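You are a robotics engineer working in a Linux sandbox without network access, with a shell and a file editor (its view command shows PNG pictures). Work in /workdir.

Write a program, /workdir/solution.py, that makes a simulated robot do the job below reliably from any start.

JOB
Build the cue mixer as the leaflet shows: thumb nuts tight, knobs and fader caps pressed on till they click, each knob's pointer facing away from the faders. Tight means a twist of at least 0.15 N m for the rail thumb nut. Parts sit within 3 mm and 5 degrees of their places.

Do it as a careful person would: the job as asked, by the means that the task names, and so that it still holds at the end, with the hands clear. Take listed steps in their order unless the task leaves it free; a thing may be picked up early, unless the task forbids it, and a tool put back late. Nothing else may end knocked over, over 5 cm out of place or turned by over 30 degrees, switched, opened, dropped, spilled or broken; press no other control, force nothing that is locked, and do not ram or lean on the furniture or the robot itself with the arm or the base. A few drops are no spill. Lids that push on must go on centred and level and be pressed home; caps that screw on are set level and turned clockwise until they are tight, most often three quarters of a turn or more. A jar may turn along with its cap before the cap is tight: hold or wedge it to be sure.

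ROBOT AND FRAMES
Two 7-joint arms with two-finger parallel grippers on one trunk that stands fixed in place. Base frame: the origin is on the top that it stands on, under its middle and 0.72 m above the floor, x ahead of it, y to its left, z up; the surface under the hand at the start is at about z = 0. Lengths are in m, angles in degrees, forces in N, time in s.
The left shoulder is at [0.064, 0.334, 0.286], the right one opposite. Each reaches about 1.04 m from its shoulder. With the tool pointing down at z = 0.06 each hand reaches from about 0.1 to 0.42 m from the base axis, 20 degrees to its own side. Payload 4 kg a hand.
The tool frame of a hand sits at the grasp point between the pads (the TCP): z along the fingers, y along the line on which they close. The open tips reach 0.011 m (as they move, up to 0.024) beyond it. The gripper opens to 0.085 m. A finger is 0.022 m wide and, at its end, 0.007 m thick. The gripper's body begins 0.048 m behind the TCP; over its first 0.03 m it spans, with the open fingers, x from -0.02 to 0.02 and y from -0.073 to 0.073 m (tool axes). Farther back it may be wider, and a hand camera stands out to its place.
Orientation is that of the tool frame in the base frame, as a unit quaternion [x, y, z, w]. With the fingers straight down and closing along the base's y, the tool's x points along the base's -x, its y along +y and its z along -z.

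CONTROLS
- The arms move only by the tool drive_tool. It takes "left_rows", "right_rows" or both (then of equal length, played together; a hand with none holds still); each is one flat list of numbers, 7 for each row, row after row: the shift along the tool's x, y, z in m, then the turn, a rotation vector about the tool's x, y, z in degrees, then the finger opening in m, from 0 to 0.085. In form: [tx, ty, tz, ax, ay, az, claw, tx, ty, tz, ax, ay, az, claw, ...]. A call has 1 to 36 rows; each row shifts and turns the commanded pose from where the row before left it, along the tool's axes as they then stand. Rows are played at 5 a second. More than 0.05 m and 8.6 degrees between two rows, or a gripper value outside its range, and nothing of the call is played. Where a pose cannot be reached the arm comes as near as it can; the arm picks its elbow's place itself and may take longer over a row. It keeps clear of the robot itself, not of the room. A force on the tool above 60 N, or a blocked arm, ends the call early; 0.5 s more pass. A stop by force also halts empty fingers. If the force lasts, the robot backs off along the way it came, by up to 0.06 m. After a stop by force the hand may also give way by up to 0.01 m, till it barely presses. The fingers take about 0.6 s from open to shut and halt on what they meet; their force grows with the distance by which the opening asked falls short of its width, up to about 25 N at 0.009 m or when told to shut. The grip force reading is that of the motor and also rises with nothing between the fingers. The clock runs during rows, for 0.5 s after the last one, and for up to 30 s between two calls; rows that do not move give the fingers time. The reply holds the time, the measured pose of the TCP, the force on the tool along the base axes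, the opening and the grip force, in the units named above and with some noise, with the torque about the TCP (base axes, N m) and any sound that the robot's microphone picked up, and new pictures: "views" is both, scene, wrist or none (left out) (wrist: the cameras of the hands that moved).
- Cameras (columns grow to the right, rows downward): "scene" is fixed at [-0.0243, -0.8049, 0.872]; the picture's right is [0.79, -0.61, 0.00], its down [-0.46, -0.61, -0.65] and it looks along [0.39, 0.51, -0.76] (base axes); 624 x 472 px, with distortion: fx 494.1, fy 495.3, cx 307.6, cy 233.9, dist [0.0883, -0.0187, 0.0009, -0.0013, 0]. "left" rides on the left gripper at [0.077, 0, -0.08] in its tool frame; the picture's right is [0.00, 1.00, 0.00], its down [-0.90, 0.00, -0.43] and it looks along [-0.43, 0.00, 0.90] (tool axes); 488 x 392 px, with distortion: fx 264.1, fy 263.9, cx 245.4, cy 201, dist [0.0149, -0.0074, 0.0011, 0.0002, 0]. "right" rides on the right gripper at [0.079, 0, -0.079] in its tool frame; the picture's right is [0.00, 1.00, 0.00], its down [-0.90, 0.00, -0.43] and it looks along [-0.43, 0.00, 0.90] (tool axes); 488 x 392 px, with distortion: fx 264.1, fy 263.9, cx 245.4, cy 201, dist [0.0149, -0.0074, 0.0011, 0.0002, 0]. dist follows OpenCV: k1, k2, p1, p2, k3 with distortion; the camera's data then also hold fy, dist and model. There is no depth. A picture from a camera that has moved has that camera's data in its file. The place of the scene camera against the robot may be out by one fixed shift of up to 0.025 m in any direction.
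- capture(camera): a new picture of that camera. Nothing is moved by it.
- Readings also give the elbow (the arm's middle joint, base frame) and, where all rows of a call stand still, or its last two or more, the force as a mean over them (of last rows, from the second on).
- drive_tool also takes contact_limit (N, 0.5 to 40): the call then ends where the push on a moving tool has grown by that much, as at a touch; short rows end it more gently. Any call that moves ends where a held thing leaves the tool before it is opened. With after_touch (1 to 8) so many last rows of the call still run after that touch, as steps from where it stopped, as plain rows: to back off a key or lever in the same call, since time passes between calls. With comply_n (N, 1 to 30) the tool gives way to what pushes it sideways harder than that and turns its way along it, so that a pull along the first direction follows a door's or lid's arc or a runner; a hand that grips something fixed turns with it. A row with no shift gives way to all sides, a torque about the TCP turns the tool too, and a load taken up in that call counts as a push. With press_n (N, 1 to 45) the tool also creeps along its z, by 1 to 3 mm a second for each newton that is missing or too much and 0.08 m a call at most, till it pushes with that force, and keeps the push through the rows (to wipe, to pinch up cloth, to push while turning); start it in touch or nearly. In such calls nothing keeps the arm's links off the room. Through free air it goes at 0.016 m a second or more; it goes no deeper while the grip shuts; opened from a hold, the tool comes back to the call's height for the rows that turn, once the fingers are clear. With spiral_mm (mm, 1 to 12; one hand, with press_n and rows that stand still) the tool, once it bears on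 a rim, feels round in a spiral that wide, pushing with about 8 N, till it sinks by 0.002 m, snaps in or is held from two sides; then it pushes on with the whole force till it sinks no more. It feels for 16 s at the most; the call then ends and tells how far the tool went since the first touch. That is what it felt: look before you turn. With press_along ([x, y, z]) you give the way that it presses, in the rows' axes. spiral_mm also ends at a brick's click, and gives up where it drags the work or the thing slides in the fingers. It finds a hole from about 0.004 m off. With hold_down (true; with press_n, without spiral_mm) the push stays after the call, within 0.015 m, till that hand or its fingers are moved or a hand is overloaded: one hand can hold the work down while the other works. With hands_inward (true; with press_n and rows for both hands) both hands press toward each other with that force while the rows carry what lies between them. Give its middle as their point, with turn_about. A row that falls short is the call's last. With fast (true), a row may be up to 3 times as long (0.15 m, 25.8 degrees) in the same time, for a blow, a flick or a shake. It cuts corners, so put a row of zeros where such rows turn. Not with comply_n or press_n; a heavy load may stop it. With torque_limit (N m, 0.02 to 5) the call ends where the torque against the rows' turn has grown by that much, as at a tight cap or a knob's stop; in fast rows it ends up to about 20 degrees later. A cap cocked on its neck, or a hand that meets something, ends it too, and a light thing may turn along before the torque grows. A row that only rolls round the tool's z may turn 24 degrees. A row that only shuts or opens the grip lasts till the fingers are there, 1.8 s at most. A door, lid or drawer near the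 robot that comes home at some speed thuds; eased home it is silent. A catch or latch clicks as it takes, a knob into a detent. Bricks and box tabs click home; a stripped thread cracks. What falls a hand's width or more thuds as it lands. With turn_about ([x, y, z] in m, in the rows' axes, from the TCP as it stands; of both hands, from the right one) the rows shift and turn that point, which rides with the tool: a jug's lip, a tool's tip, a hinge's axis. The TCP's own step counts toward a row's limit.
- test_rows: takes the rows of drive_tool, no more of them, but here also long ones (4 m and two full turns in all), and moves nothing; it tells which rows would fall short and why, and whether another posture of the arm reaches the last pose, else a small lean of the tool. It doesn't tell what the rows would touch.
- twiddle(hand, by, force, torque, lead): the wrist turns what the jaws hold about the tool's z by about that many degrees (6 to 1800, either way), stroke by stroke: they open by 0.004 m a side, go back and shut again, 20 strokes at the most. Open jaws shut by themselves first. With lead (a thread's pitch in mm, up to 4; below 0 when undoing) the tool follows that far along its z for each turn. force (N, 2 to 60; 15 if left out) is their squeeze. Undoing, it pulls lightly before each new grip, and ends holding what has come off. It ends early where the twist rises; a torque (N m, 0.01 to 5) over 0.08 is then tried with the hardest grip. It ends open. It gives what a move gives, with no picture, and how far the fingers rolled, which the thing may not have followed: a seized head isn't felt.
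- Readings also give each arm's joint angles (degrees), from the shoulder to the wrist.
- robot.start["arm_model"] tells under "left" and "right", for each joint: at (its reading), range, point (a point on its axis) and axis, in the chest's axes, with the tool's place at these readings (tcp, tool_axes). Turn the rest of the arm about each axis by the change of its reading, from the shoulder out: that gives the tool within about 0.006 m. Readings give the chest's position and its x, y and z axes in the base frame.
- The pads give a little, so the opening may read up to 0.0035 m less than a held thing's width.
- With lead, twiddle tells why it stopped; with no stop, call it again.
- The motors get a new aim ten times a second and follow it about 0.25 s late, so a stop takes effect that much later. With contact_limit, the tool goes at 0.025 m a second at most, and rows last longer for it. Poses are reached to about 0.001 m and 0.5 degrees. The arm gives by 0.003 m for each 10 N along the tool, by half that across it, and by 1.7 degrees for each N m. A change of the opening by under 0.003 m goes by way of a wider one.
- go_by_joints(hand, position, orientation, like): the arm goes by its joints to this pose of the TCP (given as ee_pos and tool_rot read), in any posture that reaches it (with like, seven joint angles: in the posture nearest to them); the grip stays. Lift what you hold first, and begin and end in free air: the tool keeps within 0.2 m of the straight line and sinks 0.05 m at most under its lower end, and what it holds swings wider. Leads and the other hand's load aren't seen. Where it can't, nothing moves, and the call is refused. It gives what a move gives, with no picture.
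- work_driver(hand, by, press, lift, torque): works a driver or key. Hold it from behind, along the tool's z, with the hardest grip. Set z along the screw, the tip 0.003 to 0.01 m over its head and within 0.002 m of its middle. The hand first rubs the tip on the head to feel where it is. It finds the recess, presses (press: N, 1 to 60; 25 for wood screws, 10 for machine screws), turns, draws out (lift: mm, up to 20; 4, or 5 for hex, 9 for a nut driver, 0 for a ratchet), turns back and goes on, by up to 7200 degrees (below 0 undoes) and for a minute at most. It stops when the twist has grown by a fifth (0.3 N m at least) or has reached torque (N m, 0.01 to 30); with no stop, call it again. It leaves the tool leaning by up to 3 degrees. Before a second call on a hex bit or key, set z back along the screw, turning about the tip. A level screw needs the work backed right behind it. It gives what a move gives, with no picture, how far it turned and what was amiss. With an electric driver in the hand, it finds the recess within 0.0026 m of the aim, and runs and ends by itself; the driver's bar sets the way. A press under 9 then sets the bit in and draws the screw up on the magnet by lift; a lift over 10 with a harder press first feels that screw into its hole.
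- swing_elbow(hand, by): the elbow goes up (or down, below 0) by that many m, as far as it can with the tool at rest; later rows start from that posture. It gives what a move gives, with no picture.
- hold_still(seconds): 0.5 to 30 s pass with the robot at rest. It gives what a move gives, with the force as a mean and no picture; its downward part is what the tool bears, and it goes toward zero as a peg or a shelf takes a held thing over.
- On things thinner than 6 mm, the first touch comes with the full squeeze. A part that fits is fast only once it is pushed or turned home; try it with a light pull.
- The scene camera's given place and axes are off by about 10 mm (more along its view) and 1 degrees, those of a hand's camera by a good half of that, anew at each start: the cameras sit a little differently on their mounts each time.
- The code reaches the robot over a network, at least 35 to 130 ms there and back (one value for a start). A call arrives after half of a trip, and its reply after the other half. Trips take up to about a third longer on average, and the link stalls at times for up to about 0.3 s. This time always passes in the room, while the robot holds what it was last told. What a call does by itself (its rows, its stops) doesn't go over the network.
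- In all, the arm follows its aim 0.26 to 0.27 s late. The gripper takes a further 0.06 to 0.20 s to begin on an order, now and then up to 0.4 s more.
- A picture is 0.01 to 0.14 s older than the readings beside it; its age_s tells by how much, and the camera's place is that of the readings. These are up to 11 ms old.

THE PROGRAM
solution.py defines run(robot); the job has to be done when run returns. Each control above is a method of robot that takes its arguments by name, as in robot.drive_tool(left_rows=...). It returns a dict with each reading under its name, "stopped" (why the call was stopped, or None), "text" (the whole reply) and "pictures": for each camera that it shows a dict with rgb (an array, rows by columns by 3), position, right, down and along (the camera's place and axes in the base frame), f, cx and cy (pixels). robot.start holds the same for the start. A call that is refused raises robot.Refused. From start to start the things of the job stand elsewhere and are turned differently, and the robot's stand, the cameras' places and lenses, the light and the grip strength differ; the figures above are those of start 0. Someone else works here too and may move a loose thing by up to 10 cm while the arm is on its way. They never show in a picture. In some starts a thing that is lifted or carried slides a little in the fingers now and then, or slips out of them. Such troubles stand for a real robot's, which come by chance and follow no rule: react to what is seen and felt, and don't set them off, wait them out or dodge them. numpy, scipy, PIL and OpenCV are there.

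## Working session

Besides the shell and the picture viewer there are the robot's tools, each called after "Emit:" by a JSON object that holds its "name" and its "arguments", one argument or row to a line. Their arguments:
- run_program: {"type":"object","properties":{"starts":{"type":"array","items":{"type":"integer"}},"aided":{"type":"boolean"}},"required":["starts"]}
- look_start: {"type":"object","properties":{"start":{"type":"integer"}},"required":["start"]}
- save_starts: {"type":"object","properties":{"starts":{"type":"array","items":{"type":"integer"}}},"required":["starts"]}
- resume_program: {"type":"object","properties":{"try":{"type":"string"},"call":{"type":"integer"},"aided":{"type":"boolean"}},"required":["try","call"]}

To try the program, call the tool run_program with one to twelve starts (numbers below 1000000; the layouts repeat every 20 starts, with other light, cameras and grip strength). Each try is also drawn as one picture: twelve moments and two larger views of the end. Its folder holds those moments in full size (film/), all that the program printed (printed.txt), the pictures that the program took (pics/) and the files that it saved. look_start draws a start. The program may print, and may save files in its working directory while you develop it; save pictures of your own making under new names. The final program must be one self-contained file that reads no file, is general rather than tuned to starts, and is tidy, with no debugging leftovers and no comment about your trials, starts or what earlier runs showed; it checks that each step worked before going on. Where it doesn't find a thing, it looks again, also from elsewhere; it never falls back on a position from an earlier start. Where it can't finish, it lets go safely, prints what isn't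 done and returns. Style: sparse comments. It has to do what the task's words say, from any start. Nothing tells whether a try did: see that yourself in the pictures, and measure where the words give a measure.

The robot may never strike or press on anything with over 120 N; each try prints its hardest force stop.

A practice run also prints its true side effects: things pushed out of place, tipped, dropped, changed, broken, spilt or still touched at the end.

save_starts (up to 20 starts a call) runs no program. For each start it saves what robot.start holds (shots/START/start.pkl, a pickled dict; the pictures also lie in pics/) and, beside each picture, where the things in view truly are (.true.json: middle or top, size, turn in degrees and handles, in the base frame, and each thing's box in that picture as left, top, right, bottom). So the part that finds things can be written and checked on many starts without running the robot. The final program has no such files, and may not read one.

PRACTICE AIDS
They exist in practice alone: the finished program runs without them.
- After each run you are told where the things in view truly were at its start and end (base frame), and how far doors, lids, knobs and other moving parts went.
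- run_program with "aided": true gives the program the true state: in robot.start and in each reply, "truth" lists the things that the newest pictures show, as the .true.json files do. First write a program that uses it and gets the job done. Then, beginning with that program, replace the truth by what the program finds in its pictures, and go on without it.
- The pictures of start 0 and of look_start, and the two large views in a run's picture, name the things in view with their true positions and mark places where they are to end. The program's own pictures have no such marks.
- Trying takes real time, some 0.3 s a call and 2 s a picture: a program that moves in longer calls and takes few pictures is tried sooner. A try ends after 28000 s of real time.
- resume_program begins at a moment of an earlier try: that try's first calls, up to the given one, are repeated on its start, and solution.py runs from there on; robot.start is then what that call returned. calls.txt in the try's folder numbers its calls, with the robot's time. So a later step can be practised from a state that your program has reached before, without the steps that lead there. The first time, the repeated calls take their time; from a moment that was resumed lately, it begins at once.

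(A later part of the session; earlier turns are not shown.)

```bash
cd /workdir; cat src/a_geom.py src/b_vision.py
```

```text
"""Builds the cue mixer with two arms. Lengths are in mm, angles in degrees, poses are 4x4 matrices."""
import itertools

import cv2
import numpy as np
from scipy import ndimage
from scipy.optimize import least_squares
from scipy.spatial import cKDTree
from scipy.spatial.transform import Rotation

HANDS = ("left", "right")
SIDE = {"left": 1, "right": -1}
UP = np.array([0.0, 0.0, 1.0])
norm = np.linalg.norm


# ---------------------------------------------------------------- geometry

def pose(xyz=(0, 0, 0), yaw=0.0, pitch=0.0, roll=0.0):
    xyz = np.asarray(xyz, float)
    angles = np.stack(np.broadcast_arrays(yaw, pitch, roll, xyz[..., 0])[:3], -1)
    T = np.zeros(angles.shape[:-1] + (4, 4))
    turns = Rotation.from_euler("ZYX", angles.reshape(-1, 3), degrees=True).as_matrix()
    T[..., :3, :3] = turns.reshape(angles.shape[:-1] + (3, 3))
    T[..., :3, 3] = xyz
    T[..., 3, 3] = 1
    return T


def downward(xyz, yaw, lean=0.0):
    """Tool pose with its camera side toward yaw; a positive lean raises that side."""
    return pose(xyz, yaw, -np.asarray(lean, float), 180)


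def inv(T):
    return np.linalg.inv(T)


def apply(T, X):
    X = np.asarray(X, float)
    if X.ndim == 1:
        return T[..., :3, :3] @ X + T[..., :3, 3]
    return X @ np.swapaxes(T[..., :3, :3], -1, -2) + T[..., None, :3, 3]


def shifted(T, by):
    return pose(by) @ T


def nudged(T, step):
    """T after a shift and a turn (a rotation vector) along its own axes."""
    D = np.eye(4)
    D[:3, :3] = cv2.Rodrigues(np.radians(step[3:6]))[0]
    D[:3, 3] = step[:3]
    return T @ D


def unit(v):
    return v / np.maximum(norm(v, axis=-1, keepdims=True), 1e-9)


def wrap(angle):
    return (angle + 180) % 360 - 180


def azimuth(v):
    return np.degrees(np.arctan2(v[..., 1], v[..., 0]))


def heading(angle):
    a = np.radians(angle)
    return np.stack([np.cos(a), np.sin(a), 0 * a], -1)


def angle_between(a, b):
    return np.degrees(np.arccos(np.clip((unit(a) * unit(b)).sum(-1), -1, 1)))


def turn_between(A, B):
    trace = (A[..., :3, :3] * B[..., :3, :3]).sum((-1, -2))
    return np.degrees(np.arccos(np.clip((trace - 1) / 2, -1, 1)))


def grid(*axes):
    return np.stack(np.meshgrid(*axes, indexing="ij"), -1).reshape(-1, len(axes)).astype(float)


# ---------------------------------------------------------------- arm and gripper

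SHOULDER = {h: np.array([60.0, 330.0 * SIDE[h], 286.0]) for h in HANDS}
UPPER_ARM, FOREARM, WRIST = 420.8, 314.3, 309.5
JOINT_SIGNS = {"left": [-1, 1, 1, 1, 1, 1, 1], "right": [1, 1, -1, 1, -1, 1, -1]}
JOINT_LOW = np.array([-150, -60, -1, 12, -120, -113, -160])
JOINT_HIGH = np.array([150, 110, 1, 142.5, 120, 113, 160])


def joints(hand, T):
    """Elbow-up joint angles for tool poses."""
    w = T[..., :3, 3] - WRIST * T[..., :3, 2] - SHOULDER[hand]
    reach = norm(w, axis=-1)
    bend = np.arccos(np.clip((reach ** 2 - UPPER_ARM ** 2 - FOREARM ** 2) / (2 * UPPER_ARM * FOREARM), -1, 1))
    lift = np.arccos(w[..., 2] / reach) - np.arctan2(FOREARM * np.sin(bend), UPPER_ARM + FOREARM * np.cos(bend))
    forearm = pose(yaw=azimuth(w), pitch=np.degrees(lift + bend))
    M = np.swapaxes(forearm, -1, -2) @ T
    flip = np.where(M[..., 0, 2] < 0, -1, 1)
    wrist = [np.arctan2(flip * M[..., 1, 2], flip * M[..., 0, 2]), flip * np.arccos(np.clip(M[..., 2, 2], -1, 1)),
             np.arctan2(-flip * M[..., 2, 1], flip * M[..., 2, 0])]
    return np.degrees(np.stack([np.radians(azimuth(w)), lift, 0 * lift, bend] + wrist, -1)) * JOINT_SIGNS[hand]


def tool_at(hand, q):
    q = (q * JOINT_SIGNS[hand]).T
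    elbow = pose(SHOULDER[hand], q[0], q[1]) @ pose(UPPER_ARM * UP, q[2], q[3])
    return elbow @ pose(FOREARM * UP, q[4], q[5]) @ pose(WRIST * UP, q[6] + 180)


def slack(hand, T):
    """Degrees left to the nearest joint limit; below zero where the pose is out of reach."""
    q = joints(hand, T)
    return np.delete(np.minimum(q - JOINT_LOW, JOINT_HIGH - q), 2, -1).min(-1)


def fingertip(opening):
    return float(np.interp(opening, [0, 18, 30, 50, 85], [24.0, 24.3, 23.6, 20.9, 11.0]))


def gripper_boxes(opening, shut=None):
    """Low and high corners, in the tool frame, of the fingers as they go from opening to shut, and of the hand."""
    y, inner, tip = opening / 2, (opening if shut is None else shut) / 2, fingertip(opening)
    half = np.array([[(-11, inner, tip - 40), (11, y + 7.5, tip)],
                     [(-10, inner + 5, tip - 46), (10, y + 13, tip - 10)],
                     [(-15, 0, -48), (15, min(y + 38, 73), tip - 45)],
                     [(-20, 0, -78), (20, 60 + 0.3 * y, -48)]])
    rest = [[(-40, -62, -110), (40, 62, -78)], [(40, -28, -115), (105, 28, -66)], [(-46, -46, -350), (46, 46, -110)]]
    return np.concatenate([half, np.sort(half * [1, -1, 1], axis=1), rest])


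def corners(low, high):
    return grid(*zip(low, high))


def straight(A, B, step=40.0):
    """Poses from after A up to B."""
    count = max(1, int(np.ceil(max(norm(B[:3, 3] - A[:3, 3]) / step, turn_between(A, B) / 8))))
    D = inv(A) @ B
    whole = np.r_[D[:3, 3], Rotation.from_matrix(D[:3, :3]).as_rotvec(degrees=True)]
    return [nudged(A, whole * i / count) for i in range(1, count + 1)]


# ---------------------------------------------------------------- pictures

class Mount:
    """Correction of a hand camera's reported pose, and the colour in which it shows the table."""

    def __init__(self):
        self.shift = np.zeros(3)
        self.offset = np.zeros(6)
        self.table_colour = np.zeros(3)


class View:
    def __init__(self, hand, reply, mount):
        pic = reply["pictures"][hand]
        self.hand, self.mount, self.rgb = hand, mount, np.ascontiguousarray(pic["rgb"], np.uint8)
        self.focal, self.middle = np.array([pic["f"], pic.get("fy", pic["f"])]), np.array([pic["cx"], pic["cy"]])
        self.dist = np.array(pic.get("dist", np.zeros(5)), float)
        self.size = np.array(self.rgb.shape[1::-1])
        self.reported = pose(1000 * np.array(pic["position"]))
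        self.reported[:3, :3] = Rotation.from_matrix(np.transpose([pic["right"], pic["down"], pic["along"]])).as_matrix()
        self.tool, self.opening = tool_reading(reply, hand), 1000 * reply[hand + "_opening"]
        self.update()

    def place(self):
        self.T = nudged(shifted(self.reported, -self.mount.shift), self.mount.offset)
        self.eye = self.T[:3, 3]

    def update(self):
        """Applies the mount's correction and masks the gripper."""
        self.place()
        clear = np.zeros(self.rgb.shape[:2], np.uint8)
        clear[3:-3, 3:-3] = 1
        for box in gripper_boxes(self.opening)[:8]:
            self.blank(clear, apply(self.tool, corners(*box)), 2 if self.mount.offset.any() else 24)
        self.clear = clear

    def blank(self, mask, X, border):
        if ((X - self.eye) @ self.T[:3, 2]).min() > 5:
            hull = cv2.convexHull(np.clip(self.project(X), -5000, 5000).round().astype(np.int32))
            cv2.fillConvexPoly(mask, hull, 0)
            cv2.polylines(mask, [hull], True, 0, 2 * border + 1)

    def project(self, X):
        Y = (X - self.eye) @ self.T[:3, :3]
        depth = np.maximum(Y[..., 2], 1e-3)
        x, y = Y[..., 0] / depth, Y[..., 1] / depth
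        a, b = np.clip(x, -1.1, 1.1), np.clip(y, -1.1, 1.1)
        r = a * a + b * b
        k1, k2, p1, p2, k3 = self.dist
        gain = 1 + r * (k1 + r * (k2 + r * k3))
        bent = [x * gain + 2 * p1 * a * b + p2 * (r + 2 * a * a), y * gain + p1 * (r + 2 * b * b) + 2 * p2 * a * b]
        return np.stack(bent, -1) * self.focal + self.middle

    def lookup(self, image, uv):
        at = np.clip(uv, 0, self.size - 1).round().astype(int)
        return image[at[..., 1], at[..., 0]]

    def shows(self, X):
        return self.lookup(self.clear, self.project(X)) > 0

    def sample(self, uv):
        """Colours at a 2-D array of pixel positions."""
        return cv2.remap(self.rgb.astype(np.float32), np.clip(uv, -9, 999).astype(np.float32), None, cv2.INTER_CUBIC,
                         borderMode=cv2.BORDER_REPLICATE).clip(0)

    def scale(self, X):
        """Pixels for each mm at a point."""
        return self.focal[0] / max((X - self.eye) @ self.T[:3, 2], 30.0)


def tool_reading(reply, hand):
    T = pose(1000 * np.array(reply[hand + "_ee_pos"]))
    T[:3, :3] = Rotation.from_quat(reply[hand + "_tool_rot"]).as_matrix()
    return T


def log_colour(rgb):
    return np.log(rgb.astype(np.float32) + 10)


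# ---------------------------------------------------------------- shapes of the things

RIM, EDGE, LIGHT_LINE, DARK_LINE = range(4)
TINTS = {"red": (1, -0.8, -0.2), "orange": (1, -0.6, -0.4), "blue": (-0.8, -0.2, 1), "black": (-0.5, -0.4, 0.3),
         "brass": (0.6, 0.5, -1.2), "cream": (1.0, -0.6, 0.5), "green": (-1.6, 1.9, -0.3), "yellow": (0.3, 1, -1.2),
         "grey": (-0.2, -1.6, 2.1), "steel": (-0.5, -0.8, 1.7), "wood": (1.2, -0.6, -0.6), "paper": (1.5, -1.6, 0.6)}


def line(a, b, kind=EDGE, count=8, facing=UP):
    """Rows of point, direction, facing and kind. A RIM runs anticlockwise round its tinted side."""
    a, b = np.array(a, float), np.array(b, float)
    points = a + (np.arange(count)[:, None] + 0.5) / count * (b - a)
    return np.c_[points, np.tile(np.r_[unit(b - a), facing, kind], (count, 1))]


def ring(centre, radius, count=32):
    return centre + radius * heading(np.arange(count) * 360 / count)


def circle(centre, radius, count=10, facing=UP):
    along = heading(np.arange(count) * 360 / count + 90)
    return np.c_[ring(centre, radius, count), along, np.tile(np.r_[facing, EDGE], (count, 1))]


def block(low, high, step=6.0):
    """Points on the faces of a box."""
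    X = grid(*[np.linspace(a, b, int(np.ceil((b - a) / step)) + 1) for a, b in zip(low, high)])
    return X[((X == low) | (X == high)).any(1)]


def lathe(profile, count=32):
    return np.concatenate([ring((0, 0, z), r, count) for r, z in profile])


class Shape:
    """hull: corners of the tinted convex body; marks: lines on it; solid: points on its whole surface."""

    def __init__(self, hull, marks, solid, samples=32):
        self.hull, self.solid, self.samples = hull, np.concatenate(solid), samples
        self.marks = np.concatenate(marks) if marks else np.zeros((0, 10))
        self.radius = norm(self.solid, axis=1).max()

    def edges(self, view, T):
        """Model points that should lie on edges in the view, their pixels, image normals and kinds."""
        m = self.marks
        m = m[(unit(apply(inv(T), view.eye) - m[:, :3]) * m[:, 6:9]).sum(1) > 0.35]
        X, ahead, kind = m[:, :3], m[:, :3] + 0.2 * m[:, 3:6], m[:, 9]
        if self.hull is not None:
            uv = view.project(apply(T, self.hull))
            loop = cv2.convexHull(uv.astype(np.float32), clockwise=True, returnPoints=False)[:, 0]
            loop = np.r_[loop, loop[0]]
            run = np.r_[0, np.cumsum(norm(np.diff(uv[loop], axis=0), axis=1))]
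            at = np.interp((np.arange(self.samples) + 0.5) / self.samples * run[-1], run, np.arange(len(run)))
            i = np.minimum(at.astype(int), len(loop) - 2)
            side = self.hull[loop[i + 1]] - self.hull[loop[i]]
            rim = self.hull[loop[i]] + (at - i)[:, None] * side
            X, ahead, kind = np.r_[X, rim], np.r_[ahead, rim + 0.2 * unit(side)], np.r_[kind, np.full(len(rim), RIM)]
        uv = view.project(apply(T, X))
        along = unit(view.project(apply(T, ahead)) - uv)
        return X, uv, along[:, ::-1] * [-1, 1], kind


STUDS = grid([-104, 104], [82, -82])
BAYS = (-66, -22, 22, 66)


def frame_shape():
    marks = [line((100, -92.7, 39.4), (-100, -92.7, 39.4), RIM, 16), line((-100, -99.1, 39.4), (100, -99.1, 39.4), RIM, 16),
             line((-100, 100.2, 38.2), (100, 100.2, 38.2), EDGE, 16)]
    bare = [circle((x, y, 41.6), 7.2) for x, y in STUDS] + [line((x, -12, 12), (x, 43, 12), LIGHT_LINE) for x in BAYS]
    for s in (-1, 1):
        marks += [line((s * 116.5, s * 66, 38.8), (s * 116.5, -s * 66, 38.8), RIM, 14),
                  line((s * 127.5, -s * 90, 39.5), (s * 127.5, s * 90, 39.5), RIM, 14)]
        bare += [line((s * 86.4, -65, 38.8), (s * 86.4, 65, 38.8), count=14),
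                 line((-80, s * 71.4, 38.8), (80, s * 71.4, 38.8), count=14)]
    solid = [block((-128, -101, 0), (128, 101, 39), 7)] + [lathe([(3, 50), (3, 59)], 6) + (x, y, 0) for x, y in STUDS]
    solid[0] = solid[0][solid[0][:, 2] > 0]
    return Shape(None, marks, solid), Shape(None, marks + bare, solid)


FRAME_TRIM, BARE_FRAME = frame_shape()
STRIP_SHAPE = Shape(corners((-21.5, -90, 26.2), (21.5, 90, 28.7)) - 22 * UP,
              [line((0, -69, 6.7), (0, -56, 6.7), DARK_LINE, 4), line((0, -38, 6.7), (0, -26, 6.7), DARK_LINE, 4)],
              [block((-21.5, -90, 4.2), (21.5, 90, 6.7)), block((-18, -70, -22), (18, 70, 4), 9),
               block((-7, -12, 7), (7, 0, 21.5), 5), block((-4, -48, 7), (4, -46, 16)),
               block((-3, 19, 7), (3, 25, 20.5)), block((-3, 54, 7), (3, 60, 20.5))], 64)
RAIL_SHAPE = Shape(corners((-114, -8, -4.5), (114, 8, 4.5)),
             [circle((x, 0, 4.5 * s), 3.7, 8, s * UP) for x in (-104, 104) for s in (-1, 1)],
             [block((-114, -8, -4.5), (114, 8, 4.5))], 72)
NUT_SHAPE = Shape(lathe([(10.85, -5), (10.85, 7.5)]), [circle((0, 0, 7.5 * s), 3.2, 8, s * UP) for s in (-1, 1)],
            [lathe([(8, -7.5), (10.85, -5), (10.85, 1), (10.85, 7.5), (4, 7.5)], 16)])
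KNOB_SHAPE = Shape(lathe([(9.2, -9), (9.2, -6), (8, 9)]), [], [lathe([(9.2, -9), (9.2, 0), (9.2, 9), (3, 9)], 16)])
CAP_SHAPE = Shape(corners((-8, -11, -7), (8, 11, 7)), [line((-6, 0, 7), (6, 0, 7), LIGHT_LINE)],
            [block((-8, -11, -7), (8, 11, 7), 5)])
LEAFLET = Shape(apply(pose(pitch=29), corners((0, -215, 0), (0, 215, 300))), [],
                [apply(pose(pitch=29), block((0, -218, 0), (0, 218, 305), 12))], 60)


# ---------------------------------------------------------------- fitting shapes to pictures

def edge_maps(view, tint, low, high, spread):
    """For 16 directions, how clearly the tint falls off that way, within a window of the picture."""
    window = np.s_[low[1]:high[1], low[0]:high[0]]
    f = cv2.GaussianBlur(log_colour(view.rgb[window]) @ np.float32(tint), (0, 0), 0.9)
    gx, gy = cv2.Sobel(f, -1, 1, 0) / -8, cv2.Sobel(f, -1, 0, 1) / -8
    size = np.hypot(gx, gy) + 1e-6
    strength = size / (size + 0.05)
    kernel = cv2.getStructuringElement(cv2.MORPH_ELLIPSE, (2 * spread + 1,) * 2)
    maps = np.array([cv2.dilate(strength * np.clip((gx * c + gy * s) / size, 0, 1) ** 6, kernel)
                     for c, s, _ in heading(np.arange(16) * 22.5).astype(np.float32)])
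    maps[:, view.clear[window] == 0] = 0.25
    return maps


def search(shape, tint, views, centres, turns, step, keep=4):
    """The best distinct poses among all the centres and turns, each with the share of its outline that is seen."""
    middle = centres.mean(0)
    scores = np.zeros((len(turns), len(centres)), np.float32)
    for view in views:
        at = view.project(centres)
        reach = 1.6 * shape.radius * view.scale(middle) + 4
        low = np.clip(at.min(0) - reach, 0, view.size - 8).astype(int)
        high = np.clip(at.max(0) + reach, low + 8, view.size).astype(int)
        pad = int(min(2 * reach, 120))
        maps = edge_maps(view, tint, low, high, int(0.6 * step * view.scale(middle)))
        maps = np.pad(maps, ((0, 0), (pad, pad), (pad, pad)), constant_values=0.25)
        stride = np.array([1, maps.shape[2]])
        moves = (at - view.project(middle)).round().astype(int) @ stride
        for i, turn in enumerate(turns):
            _, uv, normal, kind = shape.edges(view, shifted(turn, middle))
            way = (azimuth(normal) / 22.5).round().astype(int) % 16
            start = (way * maps[0].size + (uv - low + pad).round().astype(int) @ stride)[kind == RIM]
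            if len(start):
                scores[i] += maps.take(start[:, None] + moves, mode="clip").mean(0)
    where, best = scores.argmax(1), scores.max(1) / len(views)
    found = []
    for i in np.argsort(-best):
        T = shifted(turns[i], centres[where[i]])
        if all(turn_between(T, U) > 25 or norm(T[:3, 3] - U[:3, 3]) > 4 * step for _, U in found):
            found.append((best[i], T))
            if len(found) == keep:
                break
    return found


def measure(shape, tint, view, T, window, fine):
    """Looks along the normals of the model's edges. Gives model points, pixels found, normals and weights."""
    X, uv, normal, kind = shape.edges(view, T)
    use = (view.lookup(view.clear, uv) > 0) & (fine | (kind == RIM))
    X, uv, normal, kind = X[use], uv[use], normal[use], kind[use, None]
    if not len(X):
        return X, uv, normal, np.zeros(0)
    steps = np.arange(-window - 3, window + 3.01, 0.25)
    colours = view.sample(uv[:, None] + steps[:, None] * normal[:, None])
    response = fall = -4 * ndimage.gaussian_filter1d(log_colour(colours) @ tint, 3.2, axis=1, order=1)
    if fine:
        grey = colours.mean(2)
        level = grey.mean(1, keepdims=True)
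        slope = 4 * norm(ndimage.gaussian_filter1d(colours, 2.4, axis=1, order=1), axis=2) / (level + 10)
        ridge = -60 * ndimage.gaussian_filter1d(grey - level, 4.5, axis=1, order=2) / (level + 10)
        response = np.select([kind == RIM, kind == EDGE, kind == LIGHT_LINE],
                             [slope * np.clip(0.4 + fall / 0.04, 0, 1), slope, ridge], -ridge)
    response, steps = response[:, 12:-12], steps[12:-12]
    inner = response[:, 1:-1]
    peaks = np.where((inner >= response[:, :-2]) & (inner > response[:, 2:]), inner, 0)
    k = (peaks / (1 + (steps[1:-1] / window) ** 2)).argmax(1)
    rows = np.arange(len(k))
    a, b, c = response[rows, k], response[rows, k + 1], response[rows, k + 2]
    offset = steps[k + 1] + np.clip(0.125 * (a - c) / np.minimum(a - 2 * b + c, -1e-9), -0.25, 0.25)
    return X, uv + offset[:, None] * normal, normal, np.clip(peaks[rows, k] / 0.05 - 0.3, 0, 1)


def refine(shape, tint, views, T, windows=(5, 3, 2, 1.5, 1.5), free=(30,) * 6, axes=np.eye(4)):
    """Fits a pose to the edges in the views. free: how far it is expected to be off, along and about the axes.

    Gives the pose and the share of the model's edges that agree with the pictures."""
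    pivot = shifted(axes, T[:3, 3] - axes[:3, 3])
    start, moved, quality = inv(pivot) @ T, np.zeros(6), 0.0
    prior = np.diag(0.25 / np.square(free))
    for window in windows:
        found = [measure(shape, tint, view, T, window, window <= 2) for view in views]
        weight = np.concatenate([f[3] for f in found])
        if weight.sum() < 5:
            return T, 0.0
        poses = np.array([nudged(pivot, moved + d) @ start for d in np.r_[np.zeros((1, 6)), 0.01 * np.eye(6)]])
        errors = np.hstack([((view.project(apply(poses, X)) - uv) * normal).sum(-1)
                            for view, (X, uv, normal, _) in zip(views, found)])
        error, J, step = errors[0], (errors[1:] - errors[0]).T / 0.01, np.zeros(6)
        for softness in (window, window / 2, window / 4, window / 4):
            w = weight / (1 + ((error + J @ step) / softness) ** 2)
            step = -np.linalg.solve((J.T * w) @ J + prior, (J.T * w) @ error + prior @ moved)
        moved += step
        T = nudged(pivot, moved) @ start
        quality = float(np.mean(weight * np.exp(-((error + J @ step) / 0.8) ** 2)))
    return T, quality


def find_frame(views):
    """The frame's pose from the view that shows it best, or None."""
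    best = (0.45, None)
    for view in views:
        along = view.T[:3, 2]
        below = view.eye - along * (view.eye[2] - 38) / along[2]
        centres = grid(np.arange(-330, 331, 8), np.arange(-330, 331, 8), [-38]) + below
        centres = centres[view.shows(centres + 38 * UP)]
        score, T = search(FRAME_TRIM, TINTS["wood"], [view], centres, pose(yaw=np.arange(0, 360, 4)), 8, 1)[0]
        T, quality = refine(FRAME_TRIM, TINTS["wood"], [view], T, free=(30, 30, 10, 1, 1, 10))
        seen = view.shows(apply(T, FRAME_TRIM.marks[:, :3])).mean()
        if quality * seen > best[0]:
            best = (quality * seen, T)
    return best[1] if best[1] is None else level(best[1], 0)


def level(T, z):
    return pose([T[0, 3], T[1, 3], z], azimuth(T[:3, 0]))


def calibrate(views, frame):
    """Fits the hand cameras' mounts and the frame's pose to pictures of the bare frame."""
    mounts = {view.hand: view.mount for view in views}
    for hand, mount in mounts.items():
        own = [view for view in views if view.hand == hand]
        A = np.concatenate([np.c_[view.reported[:3, :3], np.eye(3)] for view in own] + [0.05 * np.eye(6)[3:]])
        b = np.concatenate([view.reported[:3, 3] - view.tool[:3, 3] for view in own] + [np.zeros(3)])
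        mount.shift = np.linalg.lstsq(A, b, rcond=None)[0][3:]
    used, found = [], []
    for view in views:
        view.place()
        if view.shows(apply(frame, FRAME_TRIM.marks[:, :3])).mean() > 0.55:
            near = frame[:3, 3] + grid(np.arange(-36, 37, 3), np.arange(-36, 37, 3), [0])
            turns = pose(yaw=azimuth(frame[:3, 0]) + np.arange(-3, 4))
            T = search(FRAME_TRIM, TINTS["wood"], [view], near, turns, 8, 1)[0][1]
            T, quality = refine(BARE_FRAME, TINTS["wood"], [view], T, (9, 6, 4, 3, 2, 1.5), (30, 30, 15, 1, 1, 5))
            if quality > 0.5:
                used.append(view)
                found.append(measure(BARE_FRAME, TINTS["wood"], view, T, 1.5, True))

    def errors(x):
        for i, mount in enumerate(mounts.values()):
            mount.offset = x[3 + 6 * i:9 + 6 * i]
        T, out = pose([x[0], x[1], 0], x[2]), [x[3:] * np.tile([0.03] * 3 + [0.3] * 3, len(mounts))]
        for view, (X, uv, normal, weight) in zip(used, found):
            view.place()
            out.append(weight * ((view.project(apply(T, X)) - uv) * normal).sum(1))
        return np.concatenate(out)

    x = np.concatenate([frame[:2, 3], [azimuth(frame[:3, 0])]] + [mount.offset for mount in mounts.values()])
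    for softness in (3, 0.4, 0.2):
        x = least_squares(errors, x, loss="soft_l1" if softness > 1 else "cauchy", f_scale=softness, max_nfev=25).x
        errors(x)
        frame = pose([x[0], x[1], 0], x[2])
        found = [measure(BARE_FRAME, TINTS["wood"], view, frame, 1.5, True) for view in used]
    for view in views:
        view.update()
    return frame
```

```bash
cd /workdir; cat src/c_world.py
```

```text
# ---------------------------------------------------------------- colours

# Log of red over green, of blue over green and of green, each less the table's.
PAINTS = {"table": [(0, 0, 0.1), (0, 0, -0.4), (0, 0.01, -0.9)],
          "board": [(0.23, -0.28, 0.15), (0.27, -0.34, -0.3), (0.13, -0.16, -0.1), (0.22, -0.25, -0.8)],
          "grey": [(0.055, 0.1, 0.15), (0.055, 0.1, -0.2), (0, 0.15, 0.55)],
          "black": [(0.06, 0.08, -0.7), (0.05, 0.06, -1.4), (0.15, -0.05, -1.2)],
          "cream": [(0.11, -0.08, 0.33), (0.04, -0.04, 0.55)],
          "paper": [(0.13, 0.03, 0.2)],
          "green": [(-0.34, -0.33, -0.05), (-0.2, -0.2, 0.2)],
          "yellow": [(0.22, -0.68, 0.25), (0.32, -0.65, -0.5), (0.1, -0.42, 0.45), (0.2, -0.5, -0.9)],
          "orange": [(0.62, -0.45, -0.3), (0.5, -0.35, 0.1), (0.65, -0.4, -1)],
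          "red": [(0.85, -0.03, -0.7), (0.45, 0.02, -0.1)],
          "blue": [(-0.27, 0.5, -0.5), (-0.1, 0.4, 0.1)]}
LABELS = list(PAINTS)
SHOWS_AS = {"brass": ["yellow", "cream"], "steel": ["grey"], "black": ["black", "grey"], "ground": ["table", "board"],
            "any": LABELS[2:]}


def chroma(rgb):
    r, g, b = np.moveaxis(log_colour(rgb), -1, 0)
    return np.stack([r - g, b - g, g], -1)


def table_colour(views):
    """The commonest bright colour in the views."""
    C = np.concatenate([chroma(cv2.blur(v.rgb, (5, 5))[::4, ::4])[v.clear[::4, ::4] > 0] for v in views])
    C = C[C[:, 2] > np.percentile(C[:, 2], 90) - 0.5]
    counts, a, b = np.histogram2d(C[:, 0], C[:, 1], bins=120, range=[(-0.6, 0.6), (-0.8, 0.4)])
    i, j = np.unravel_index(ndimage.gaussian_filter(counts, 1).argmax(), counts.shape)
    return np.median(C[norm(C[:, :2] - [a[i], b[j]], axis=1) < 0.05], 0)


def paint_of(view, rgb):
    """The nearest paint to each of a 2-D array of colours."""
    weights = np.float32([1, 1, 0.03])
    paints = np.float32([paint for name in LABELS for paint in PAINTS[name]])
    owners = np.uint8([i for i, name in enumerate(LABELS) for _ in PAINTS[name]])
    return np.array([owners[(2 * row @ (paints * weights).T - paints ** 2 @ weights).argmax(1)]
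                     for row in chroma(rgb) - np.float32(view.mount.table_colour)])


def paint_labels(view):
    labels = paint_of(view, cv2.GaussianBlur(view.rgb, (0, 0), 0.7))
    green = np.ascontiguousarray(view.rgb[..., 1])
    labels[counts_as("ground")[labels] & (green < 0.55 * cv2.medianBlur(green, 31))] = LABELS.index("black")
    return labels


def counts_as(colour):
    return np.array([name in SHOWS_AS.get(colour, [colour]) for name in LABELS])


def share_showing(colour, views, X):
    hits = [counts_as(colour)[paint_of(v, v.sample(v.project(X)[None]))[0]][v.shows(X)] for v in views]
    return np.concatenate(hits + [[False]]).mean()


class Mosaic:
    """What share of the views show each colour over each cell of the table. Known things are left out."""

    CELL = 4.0
    CORNER = np.array([-120.0, -1100.0])
    SIZE = (260, 550)

    def __init__(self, views):
        self.views = views
        self.labels = [(paint_labels(view) + 1) * view.clear for view in views]
        self.cache = {}

    @classmethod
    def point(cls, cells, z):
        xy = cls.CORNER + cls.CELL * np.asarray(cells)
        return np.concatenate([xy, np.full(xy.shape[:-1] + (1,), z)], -1)

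    @classmethod
    def cell(cls, X):
        at = np.clip(((X[..., :2] - cls.CORNER) / cls.CELL).round().astype(int), 0, np.array(cls.SIZE) - 1)
        return at[..., 0], at[..., 1]

    def leave_out(self, X, border=1):
        for view, labels in zip(self.views, self.labels):
            view.blank(labels, X, border)

    def share(self, colour, z):
        """The share of the views that show the colour, and how many views see the cell."""
        if z not in self.cache:
            X = self.point(np.moveaxis(np.indices(self.SIZE), 0, -1), z)
            self.cache = {z: [view.lookup(np.arange(view.clear.size, dtype=np.int32).reshape(view.clear.shape),
                                          view.project(X)) for view in self.views]}
        found = np.array([labels.take(at) for labels, at in zip(self.labels, self.cache[z])])
        seen = (found > 0).sum(0).astype(np.float32)
        return np.r_[False, counts_as(colour)][found].sum(0).astype(np.float32) / np.maximum(seen, 1), seen

    def contrast(self, share, length, width, yaws, apart=1):
        """How much more of the share lies in a rectangle than round it, at its best yaw."""
        reach = int((length / 2 + 16) / self.CELL)
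        X = grid(*[np.arange(-reach, reach + 1) * self.CELL] * 2, [0])
        maps = []
        for yaw in yaws:
            out = (abs(apply(pose(yaw=-yaw), X)[:, :2]) - [length / 2, width / 2]).max(1).reshape(2 * reach + 1, -1)
            inside, around = out <= 0, (out > 7) & (out <= 15)
            maps.append(cv2.filter2D(share, -1, np.float32(inside / inside.sum() - apart * around / around.sum())))
        return np.max(maps, 0), np.asarray(yaws)[np.argmax(maps, 0)]

    def peaks(self, score, least, apart):
        found = []
        cells = np.argwhere((score > least) & (score >= ndimage.maximum_filter(score, 3)))
        for cell in sorted(cells, key=lambda c: -score[tuple(c)]):
            if all(norm(cell - other) * self.CELL > apart for other in found):
                found.append(cell)
        return [tuple(cell) for cell in found]


# ---------------------------------------------------------------- parts and their places

class Kind:
    """hold: middle of what the fingers pinch; depth: how far the tips go past it; widths: across its y and x;
    spins: turns about z that leave it the same; entry: how far over its seat it first meets the mixer."""

    def __init__(self, name, shape, hold, depth, widths, spins=(0,), entry=0.0):
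        self.name, self.shape, self.hold, self.depth = name, shape, np.array(hold, float), depth
        self.widths, self.spins, self.entry = widths, np.array(spins, float), entry
        self.round = widths[0] == widths[1]
        self.small = shape.radius < 20


FRAME = Kind("frame", BARE_FRAME, (0, 0, 32), 8, (None, 4.5))
STRIP = Kind("strip", STRIP_SHAPE, (0, -6, 14), 5, (12, 14), entry=24)
RAIL = Kind("rail", RAIL_SHAPE, (0, 0, 0), 2.7, (16, None), (0, 180), 18)
NUT = Kind("thumb nut", NUT_SHAPE, (0, 0, 1), 4.5, (21.7, 21.7), range(0, 360, 30), 9)
KNOB = Kind("knob", KNOB_SHAPE, (0, 0, 0), 4, (18.4, 18.4), entry=11.2)
CAP = Kind("fader cap", CAP_SHAPE, (0, 0, 0), 4, (22, 16), (0, 180), 8)
SMALL_KINDS = {"red": (KNOB, CAP), "blue": (KNOB, CAP), "black": (KNOB, CAP), "orange": (CAP,), "brass": (NUT,)}


class Thing:
    """A loose part. A small one has no kind until it has been looked at closely."""

    def __init__(self, kind, colour, T, certainty=1.0):
        self.kind, self.colour, self.T, self.certainty = kind, colour, T, certainty

    @property
    def middle(self):
        return self.T[:3, 3]

    def points(self):
        return apply(self.T, self.kind.shape.solid if self.kind else lathe([(13, -6), (13, 3), (13, 12), (4, 12)], 16))


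class Slot:
    def __init__(self, kind, colour, xyz):
        self.kind, self.colour, self.T, self.done = kind, colour, pose(xyz), False

    def __str__(self):
        return f"{self.colour} {self.kind.name} at ({self.T[0, 3]:.0f}, {self.T[1, 3]:.0f})"


def leaflet_steps():
    """The places on the frame, in the leaflet's order."""
    knobs = ("red", "blue", "black")
    return ([Slot(STRIP, colour, (x, 0, 34)) for x, colour in zip(BAYS, ("cream", "green", "yellow", "grey"))]
            + [Slot(RAIL, "steel", (0, y, 45.4)) for y in (82, -82)]
            + [Slot(NUT, "brass", (x, y, 57.5)) for x, y in STUDS]
            + [Slot(KNOB, colour, (x, y, 52)) for y in (57, 22) for x, colour in zip(BAYS, knobs)]
            + [Slot(CAP, colour, (x, -47, 49.5)) for x, colour in zip(BAYS, knobs + ("orange",))])


# ---------------------------------------------------------------- recognising parts

def line_contrast(views, T, X, across):
    """How much brighter each line of points X on the part's top is than its flanks, and how well the top is seen."""
    total, weight = np.zeros(len(X)), 0.0
    for view in views:
        middle = apply(T, X.mean((0, 1)))
        facing = unit(view.eye - middle) @ T[:3, 2] - 0.2
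        if facing > 0 and view.shows(middle):
            on, a, b = (view.sample(view.project(apply(T, X + s * across[:, None]))).mean(2) for s in (0, 1, -1))
            level = 0.5 * np.exp(view.mount.table_colour[2]) + 0.5 * np.median(a + b) / 2
            total += facing * np.median(on - np.where(on > (a + b) / 2, np.maximum(a, b), np.minimum(a, b)), 1) / level
            weight += facing
    return total / max(weight, 1e-6), weight


def pointer_of(views, T):
    """The turn about a knob's axis that brings its y onto the pointer, the pointer's contrast, and the top's visibility."""
    angles = np.arange(0, 360, 3.0)
    X = heading(angles + 90)[:, None] * np.linspace(2, 7, 7)[:, None] + 9.2 * UP
    contrast, seen = line_contrast(views, T, X, 2.6 * heading(angles))
    return angles[ndimage.gaussian_filter1d(contrast, 2, mode="wrap").argmax()], contrast.max(), seen


def markings(kind, views, T):
    """Evidence that the part's printed side and ends are the way round that T has them."""
    if kind is KNOB:
        _, contrast, seen = pointer_of(views, T)
        return seen * np.tanh((contrast - 0.07) / 0.07)
    if kind is CAP:
        contrast, seen = line_contrast(views, T, grid(np.linspace(-5, 5, 7), [0], [7.2])[None], 2.6 * heading([90]))
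        return seen * np.tanh((contrast[0] - 0.05) / 0.07)
    if kind is STRIP:
        slot = grid([0], np.r_[-68:-53:2, -40:-26:2], [6.7])
        contrast, seen = line_contrast(views, T, slot[None], 4 * heading([0]))
        return -seen * contrast[0]
    return 0.0


def judge(kind, colour, views, T):
    """Refines a pose and gives it with a score of how well edges and colours agree."""
    shape = kind.shape
    T, quality = refine(shape, TINTS[colour], views, T, (3, 2, 1.5, 1.5) if kind.small else (7, 5, 3, 2, 1.5, 1.5))
    middle = shape.hull.mean(0)
    inner = middle + np.concatenate([(shape.hull - middle) * k for k in (0.45, 0.6, 0.75)])
    painted = share_showing(colour, views, apply(T, inner))
    filled = 1.0 if kind.small else share_showing("any", views, apply(T, 0.8 * shape.solid[::7]))
    sunk = max(0.0, -2.5 - apply(T, shape.solid)[:, 2].min())
    return quality * min(1, painted / 0.5) * filled ** 2 / (1 + sunk / 3), T


def right_way_round(kind, colour, views, T):
    """Among the poses with the same outline, the one that the markings and the part's footing speak for."""
    body = pose(kind.shape.hull.mean(0) * (kind is not KNOB))
    twins = [T @ body @ pose(yaw=yaw, roll=roll) @ inv(body)
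             for roll in (0, 180) for yaw in ((0, 180) if kind is STRIP else (0,))]
    options = []
    for twin in twins:
        score, twin = judge(kind, colour, views, twin)
        options.append((score + markings(kind, views, twin) + 0.1 * twin[2, 2], score, twin))
    _, score, T = max(options, key=lambda option: option[0])
    if kind is KNOB:
        T = T @ pose(yaw=pointer_of(views, T)[0])
    return score, T


def resting_turns(kind, yaws, flat):
    """Ways that a part may stand (flat), or lie and lean."""
    if flat:
        return pose(yaw=[0.0] if kind.round else yaws)
    if kind.round:
        return pose(0 * UP, *grid(np.arange(0, 360, 20), [22, 45, 68, 90]).T)
    if kind is CAP:
        leans = [(0, r) for r in (-60, -30, 30, 60, 90)] + [(p, 0) for p in (-60, -30, 30, 60, 90)]
        return np.concatenate([pose(0 * UP, yaws, *lean) for lean in leans])
    if kind is STRIP:
        yaw, pitch, roll = grid(yaws, [-14, 0, 14], [-82, -50, -22, 0, 22, 50, 82]).T
        return pose(yaw=yaw, roll=pitch) @ pose(pitch=roll)
    return pose(0 * UP, *grid(yaws, [-16, -8, 0, 8, 16], [0, 45, 90, 135]).T)


def recognise(kinds, colour, views, near, reach, enough=0.72):
    """The best of the kinds within reach of a rough pose, as score, kind and pose."""
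    best = (0.0, None, None)
    for flat in (True, False):
        for kind in kinds:
            step = 1.5 if kind.small else 4.0
            span = np.arange(-reach, reach + 0.1, step)
            centres = near[:3, 3] + grid(span, span, span[near[2, 3] + span > 3])
            yaws = np.arange(0, 180, 12.0) if kind.small else azimuth(near[:3, 0]) + np.arange(-12, 13, 3.0)
            for _, T in search(kind.shape, TINTS[colour], views, centres, resting_turns(kind, yaws, flat), step):
                score, T = judge(kind, colour, views, T)
                if score > best[0]:
                    best = (score, kind, T)
        if best[0] > enough:
            break
    if best[0] < 0.2:
        return best
    score, T = right_way_round(best[1], colour, views, best[2])
    return score, best[1], T


def settled(kind, T):
    """The pose without the small errors that resting flat on the table or a board rules out."""
    up = T[2, :3]
    rests = [UP, -UP] + ([unit(up * [1, 1, 0])] if kind.round else list(heading([0, 90, 180, 270])))
    rest = max(rests, key=lambda r: r @ up)
    if angle_between(rest, up) < (9 if kind.small else 1.5):
        T = nudged(T, np.r_[0, 0, 0, unit(np.cross(rest, up)) * angle_between(rest, up)])
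        foot = apply(T, kind.shape.solid)[:, 2].min()
        for ground in (0, BOARD):
            if abs(foot - ground) < 2:
                T = shifted(T, (ground - foot) * UP)
    return T


# ---------------------------------------------------------------- what is where

BOARD = 9.0
BULK_MARGINS = np.array([0, 0, 2, 4, 5, 5, 8])


def fixed_points():
    """The arms' bases and the post between them, with room to spare."""
    foot = [(r, 10) for r in range(0, 70, 10)]
    column = lathe(foot + [(72, z) for z in range(10, 390, 15)])
    post = lathe(foot + [(75, z) for z in range(10, 220, 15)] + [(50, 220), (25, 220)])
    boom = np.concatenate([ring((-0.55 * z, 0, 220 + z), 60, 20) for z in range(0, 300, 20)])
    return [column + SHOULDER[hand] * [1, 1, 0] for hand in HANDS] + [post, boom]


class Obstacles:
    def __init__(self, points):
        self.points = np.concatenate(points)
        self.tree = cKDTree(self.points[self.points[:, 2] > BOARD + 0.5])

    def clearance(self, T, opening, shut=None):
        """The least room round the hand, up to 20 mm."""
        boxes = gripper_boxes(opening, shut)[[0, 1, 2, 3, 8, 9, 10]]
        up = T[2, :3] * [1, -np.sign(T[2, 1]), 1]
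        room = T[2, 3] + (boxes * up).min(1).sum(1)
        X = apply(inv(T), self.points[self.points[:, 2] > room.min() - 28])
        X[:, 1] = abs(X[:, 1])
        X = X[(X[:, 1] < 100) & (abs(X[:, 0] - 30) < 105) & (X[:, 2] < 45)]
        if len(X):
            room = np.minimum(room, np.maximum(boxes[:, None, 0] - X, X - boxes[:, None, 1]).max(2).min(1))
        return min((room - BULK_MARGINS).min(), 20.0)

    def distance(self, X):
        return min(self.tree.query(X, distance_upper_bound=40)[0].min(), 40.0)


class World:
    def __init__(self):
        self.frame = None
        self.slots = leaflet_steps()
        self.things, self.not_found = [], []
        self.fixed = fixed_points()
        self.leaflet, self.clutter = [], []
        self.top = self.table = self.boards = np.zeros(Mosaic.SIZE, bool)

    def mixer_points(self):
        return [apply(self.frame, FRAME.shape.solid)] + [apply(self.frame @ slot.T, slot.kind.shape.solid)
                                                         for slot in self.slots if slot.done]

    def obstacles(self, but=None):
        mixer = [] if self.frame is None or (but and but.kind is FRAME) else self.mixer_points()
        return Obstacles(self.fixed + self.leaflet + self.clutter + mixer + [Mosaic.point(np.argwhere(self.boards), BOARD)]
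                         + [thing.points() for thing in self.things if thing is not but])

    def free_room(self, but=None):
        """For each cell, the distance to the nearest thing, board or table edge."""
        free = self.table.copy()
        free[Mosaic.cell(self.obstacles(but).points)] = False
        return ndimage.distance_transform_edt(free) * Mosaic.CELL

    def missing(self, kind, colour):
        wanted = sum(slot.kind is kind and slot.colour == colour and not slot.done for slot in self.slots)
        return wanted - sum(thing.kind is kind and thing.colour == colour for thing in self.things)

    def take_stock(self, views):
        """Maps the table and all that lies on it anew."""
        mosaic = Mosaic(views)
        self.things = []
        self.find_leaflet(mosaic)
        table, seen = mosaic.share("table", 0)
        table = ndimage.binary_opening((table > 0.4) | (table * seen > 1.5), iterations=3)
        outline = cv2.convexHull(np.argwhere(table)[:, ::-1].astype(np.int32))
        self.top = cv2.fillConvexPoly(np.zeros(Mosaic.SIZE, np.uint8), outline, 1) > 0
        boards = np.zeros(Mosaic.SIZE, np.uint8)
        wood = ndimage.binary_opening((mosaic.share("board", BOARD)[0] > 0.5) & self.top)
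        patches, count = ndimage.label(ndimage.binary_dilation(wood, iterations=7) & ~table)
        for i in range(1, count + 1):
            cells = np.argwhere(wood & (patches == i))
            if len(cells) > 400:
                cv2.fillConvexPoly(boards, cv2.convexHull(cells[:, ::-1].astype(np.int32)), 1)
        self.boards = boards > 0
        self.clutter = []
        self.find_long_parts(mosaic)
        known = np.zeros(Mosaic.SIZE, bool)
        known[Mosaic.cell(self.obstacles().points)] = True
        known = ndimage.binary_fill_holes(ndimage.binary_dilation(known, iterations=7))
        unknown = ndimage.binary_opening(self.top & (seen > 0) & ~table & ~known, iterations=6)
        self.clutter = [Mosaic.point(np.argwhere(unknown[::3, ::3]) * 3, z) for z in (20, 60, 100, 135)]
        self.table = self.top & ~unknown
        self.find_small_parts(mosaic)

    def find_leaflet(self, mosaic):
        paper = mosaic.share("paper", 60)[0] + mosaic.share("cream", 60)[0]
        middle = Mosaic.point(np.unravel_index(ndimage.uniform_filter(paper, 50).argmax(), Mosaic.SIZE), 0)
        views = sorted(mosaic.views, key=lambda v: -share_showing("paper", [v], ring(middle + 60 * UP, 60)))[:4]
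        span = np.arange(-260, 261, 16)
        turns = pose(yaw=azimuth(middle) + np.arange(-80, 81, 4))
        fits = [refine(LEAFLET, TINTS["paper"], views, T, (12, 9, 6, 4, 3, 2), (50, 50, 1, 0.1, 4, 10), T)
                for _, T in search(LEAFLET, TINTS["paper"], views, middle + grid(span, span, [0]), turns, 16)]
        T, quality = max(fits, key=lambda fit: fit[1])
        if quality > 0.3:
            self.leaflet = [apply(T, LEAFLET.solid)]

    def leave_out_known(self, mosaic, mixer=True):
        for X in self.leaflet + [thing.points() for thing in self.things] + (self.mixer_points() if mixer else []):
            mosaic.leave_out(X)
        for hand in HANDS:
            mosaic.leave_out(lathe([(48, 0), (48, 200)]) + SHOULDER[hand] * [1, 1, 0])

    def doubt(self, colour, at):
        """How often a close look there has not found a part of that colour."""
        return sum(c == colour and norm((at - where)[:2]) < 15 for c, where in self.not_found)

    def find_long_parts(self, mosaic, z=30):
        self.leave_out_known(mosaic, z < 40)
        wanted = dict.fromkeys((slot.kind, slot.colour) for slot in self.slots[::-1] if not slot.kind.small)
        for own_colour, (kind, colour) in itertools.product((True, False), wanted):
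            for _ in range(self.missing(kind, colour)):
                share = mosaic.share(colour if own_colour else "any", z)[0] * self.top
                score, yaws = mosaic.contrast(share, *((170, 36) if kind is STRIP else (220, 14)), range(0, 180, 6))
                best = (0.7 if own_colour else 0.5, None)
                for cell in mosaic.peaks(score, 0.25, 30)[:3]:
                    T = pose(Mosaic.point(cell, z - 4), yaws[cell] - 90 * (kind is STRIP))
                    views = sorted(mosaic.views, key=lambda v: angle_between(v.eye - T[:3, 3], UP) / 200
                                   - v.shows(apply(T, kind.shape.solid[::9])).mean())
                    quality, _, fit = recognise([kind], colour, views[:3], T, 20, 0.45)
                    merit = (score[cell] + quality) / (1 + 0.5 * self.doubt(colour, T[:3, 3]))
                    if merit > best[0]:
                        best = (merit, fit if quality > 0.4 else T)
                    if merit > 1:
                        break
                if best[1] is not None:
                    self.things.append(Thing(kind, colour, best[1]))
                    mosaic.leave_out(self.things[-1].points())

    def find_small_parts(self, mosaic):
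        taken = np.zeros(Mosaic.SIZE, bool)
        points = self.obstacles().points
        taken[Mosaic.cell(points[(points[:, 2] > BOARD + 0.5) & (points[:, 2] < 100)])] = True
        taken = ndimage.binary_fill_holes(ndimage.binary_closing(taken, iterations=3))
        allowed = ndimage.binary_erosion(self.table, iterations=4) & ~taken
        allowed &= ndimage.uniform_filter(mosaic.share("ground", 9)[0], 15) > 0.25
        spots = []
        for z, colour in itertools.product((9, 18), SMALL_KINDS):
            share, seen = mosaic.share(colour, z)
            score = mosaic.contrast(share, 16, 16, [0], 2)[0] * allowed * seen / (seen + 0.3)
            spots += [(score[cell], colour, Mosaic.point(cell, z)) for cell in mosaic.peaks(score, 0.33, 17)]
        for score, colour, at in sorted(spots, key=lambda spot: -spot[0]):
            if self.doubt(colour, at) < 3 and all(norm((at - thing.middle)[:2]) > 17 for thing in self.things):
                self.things.append(Thing(None, colour, pose(at), score))
```

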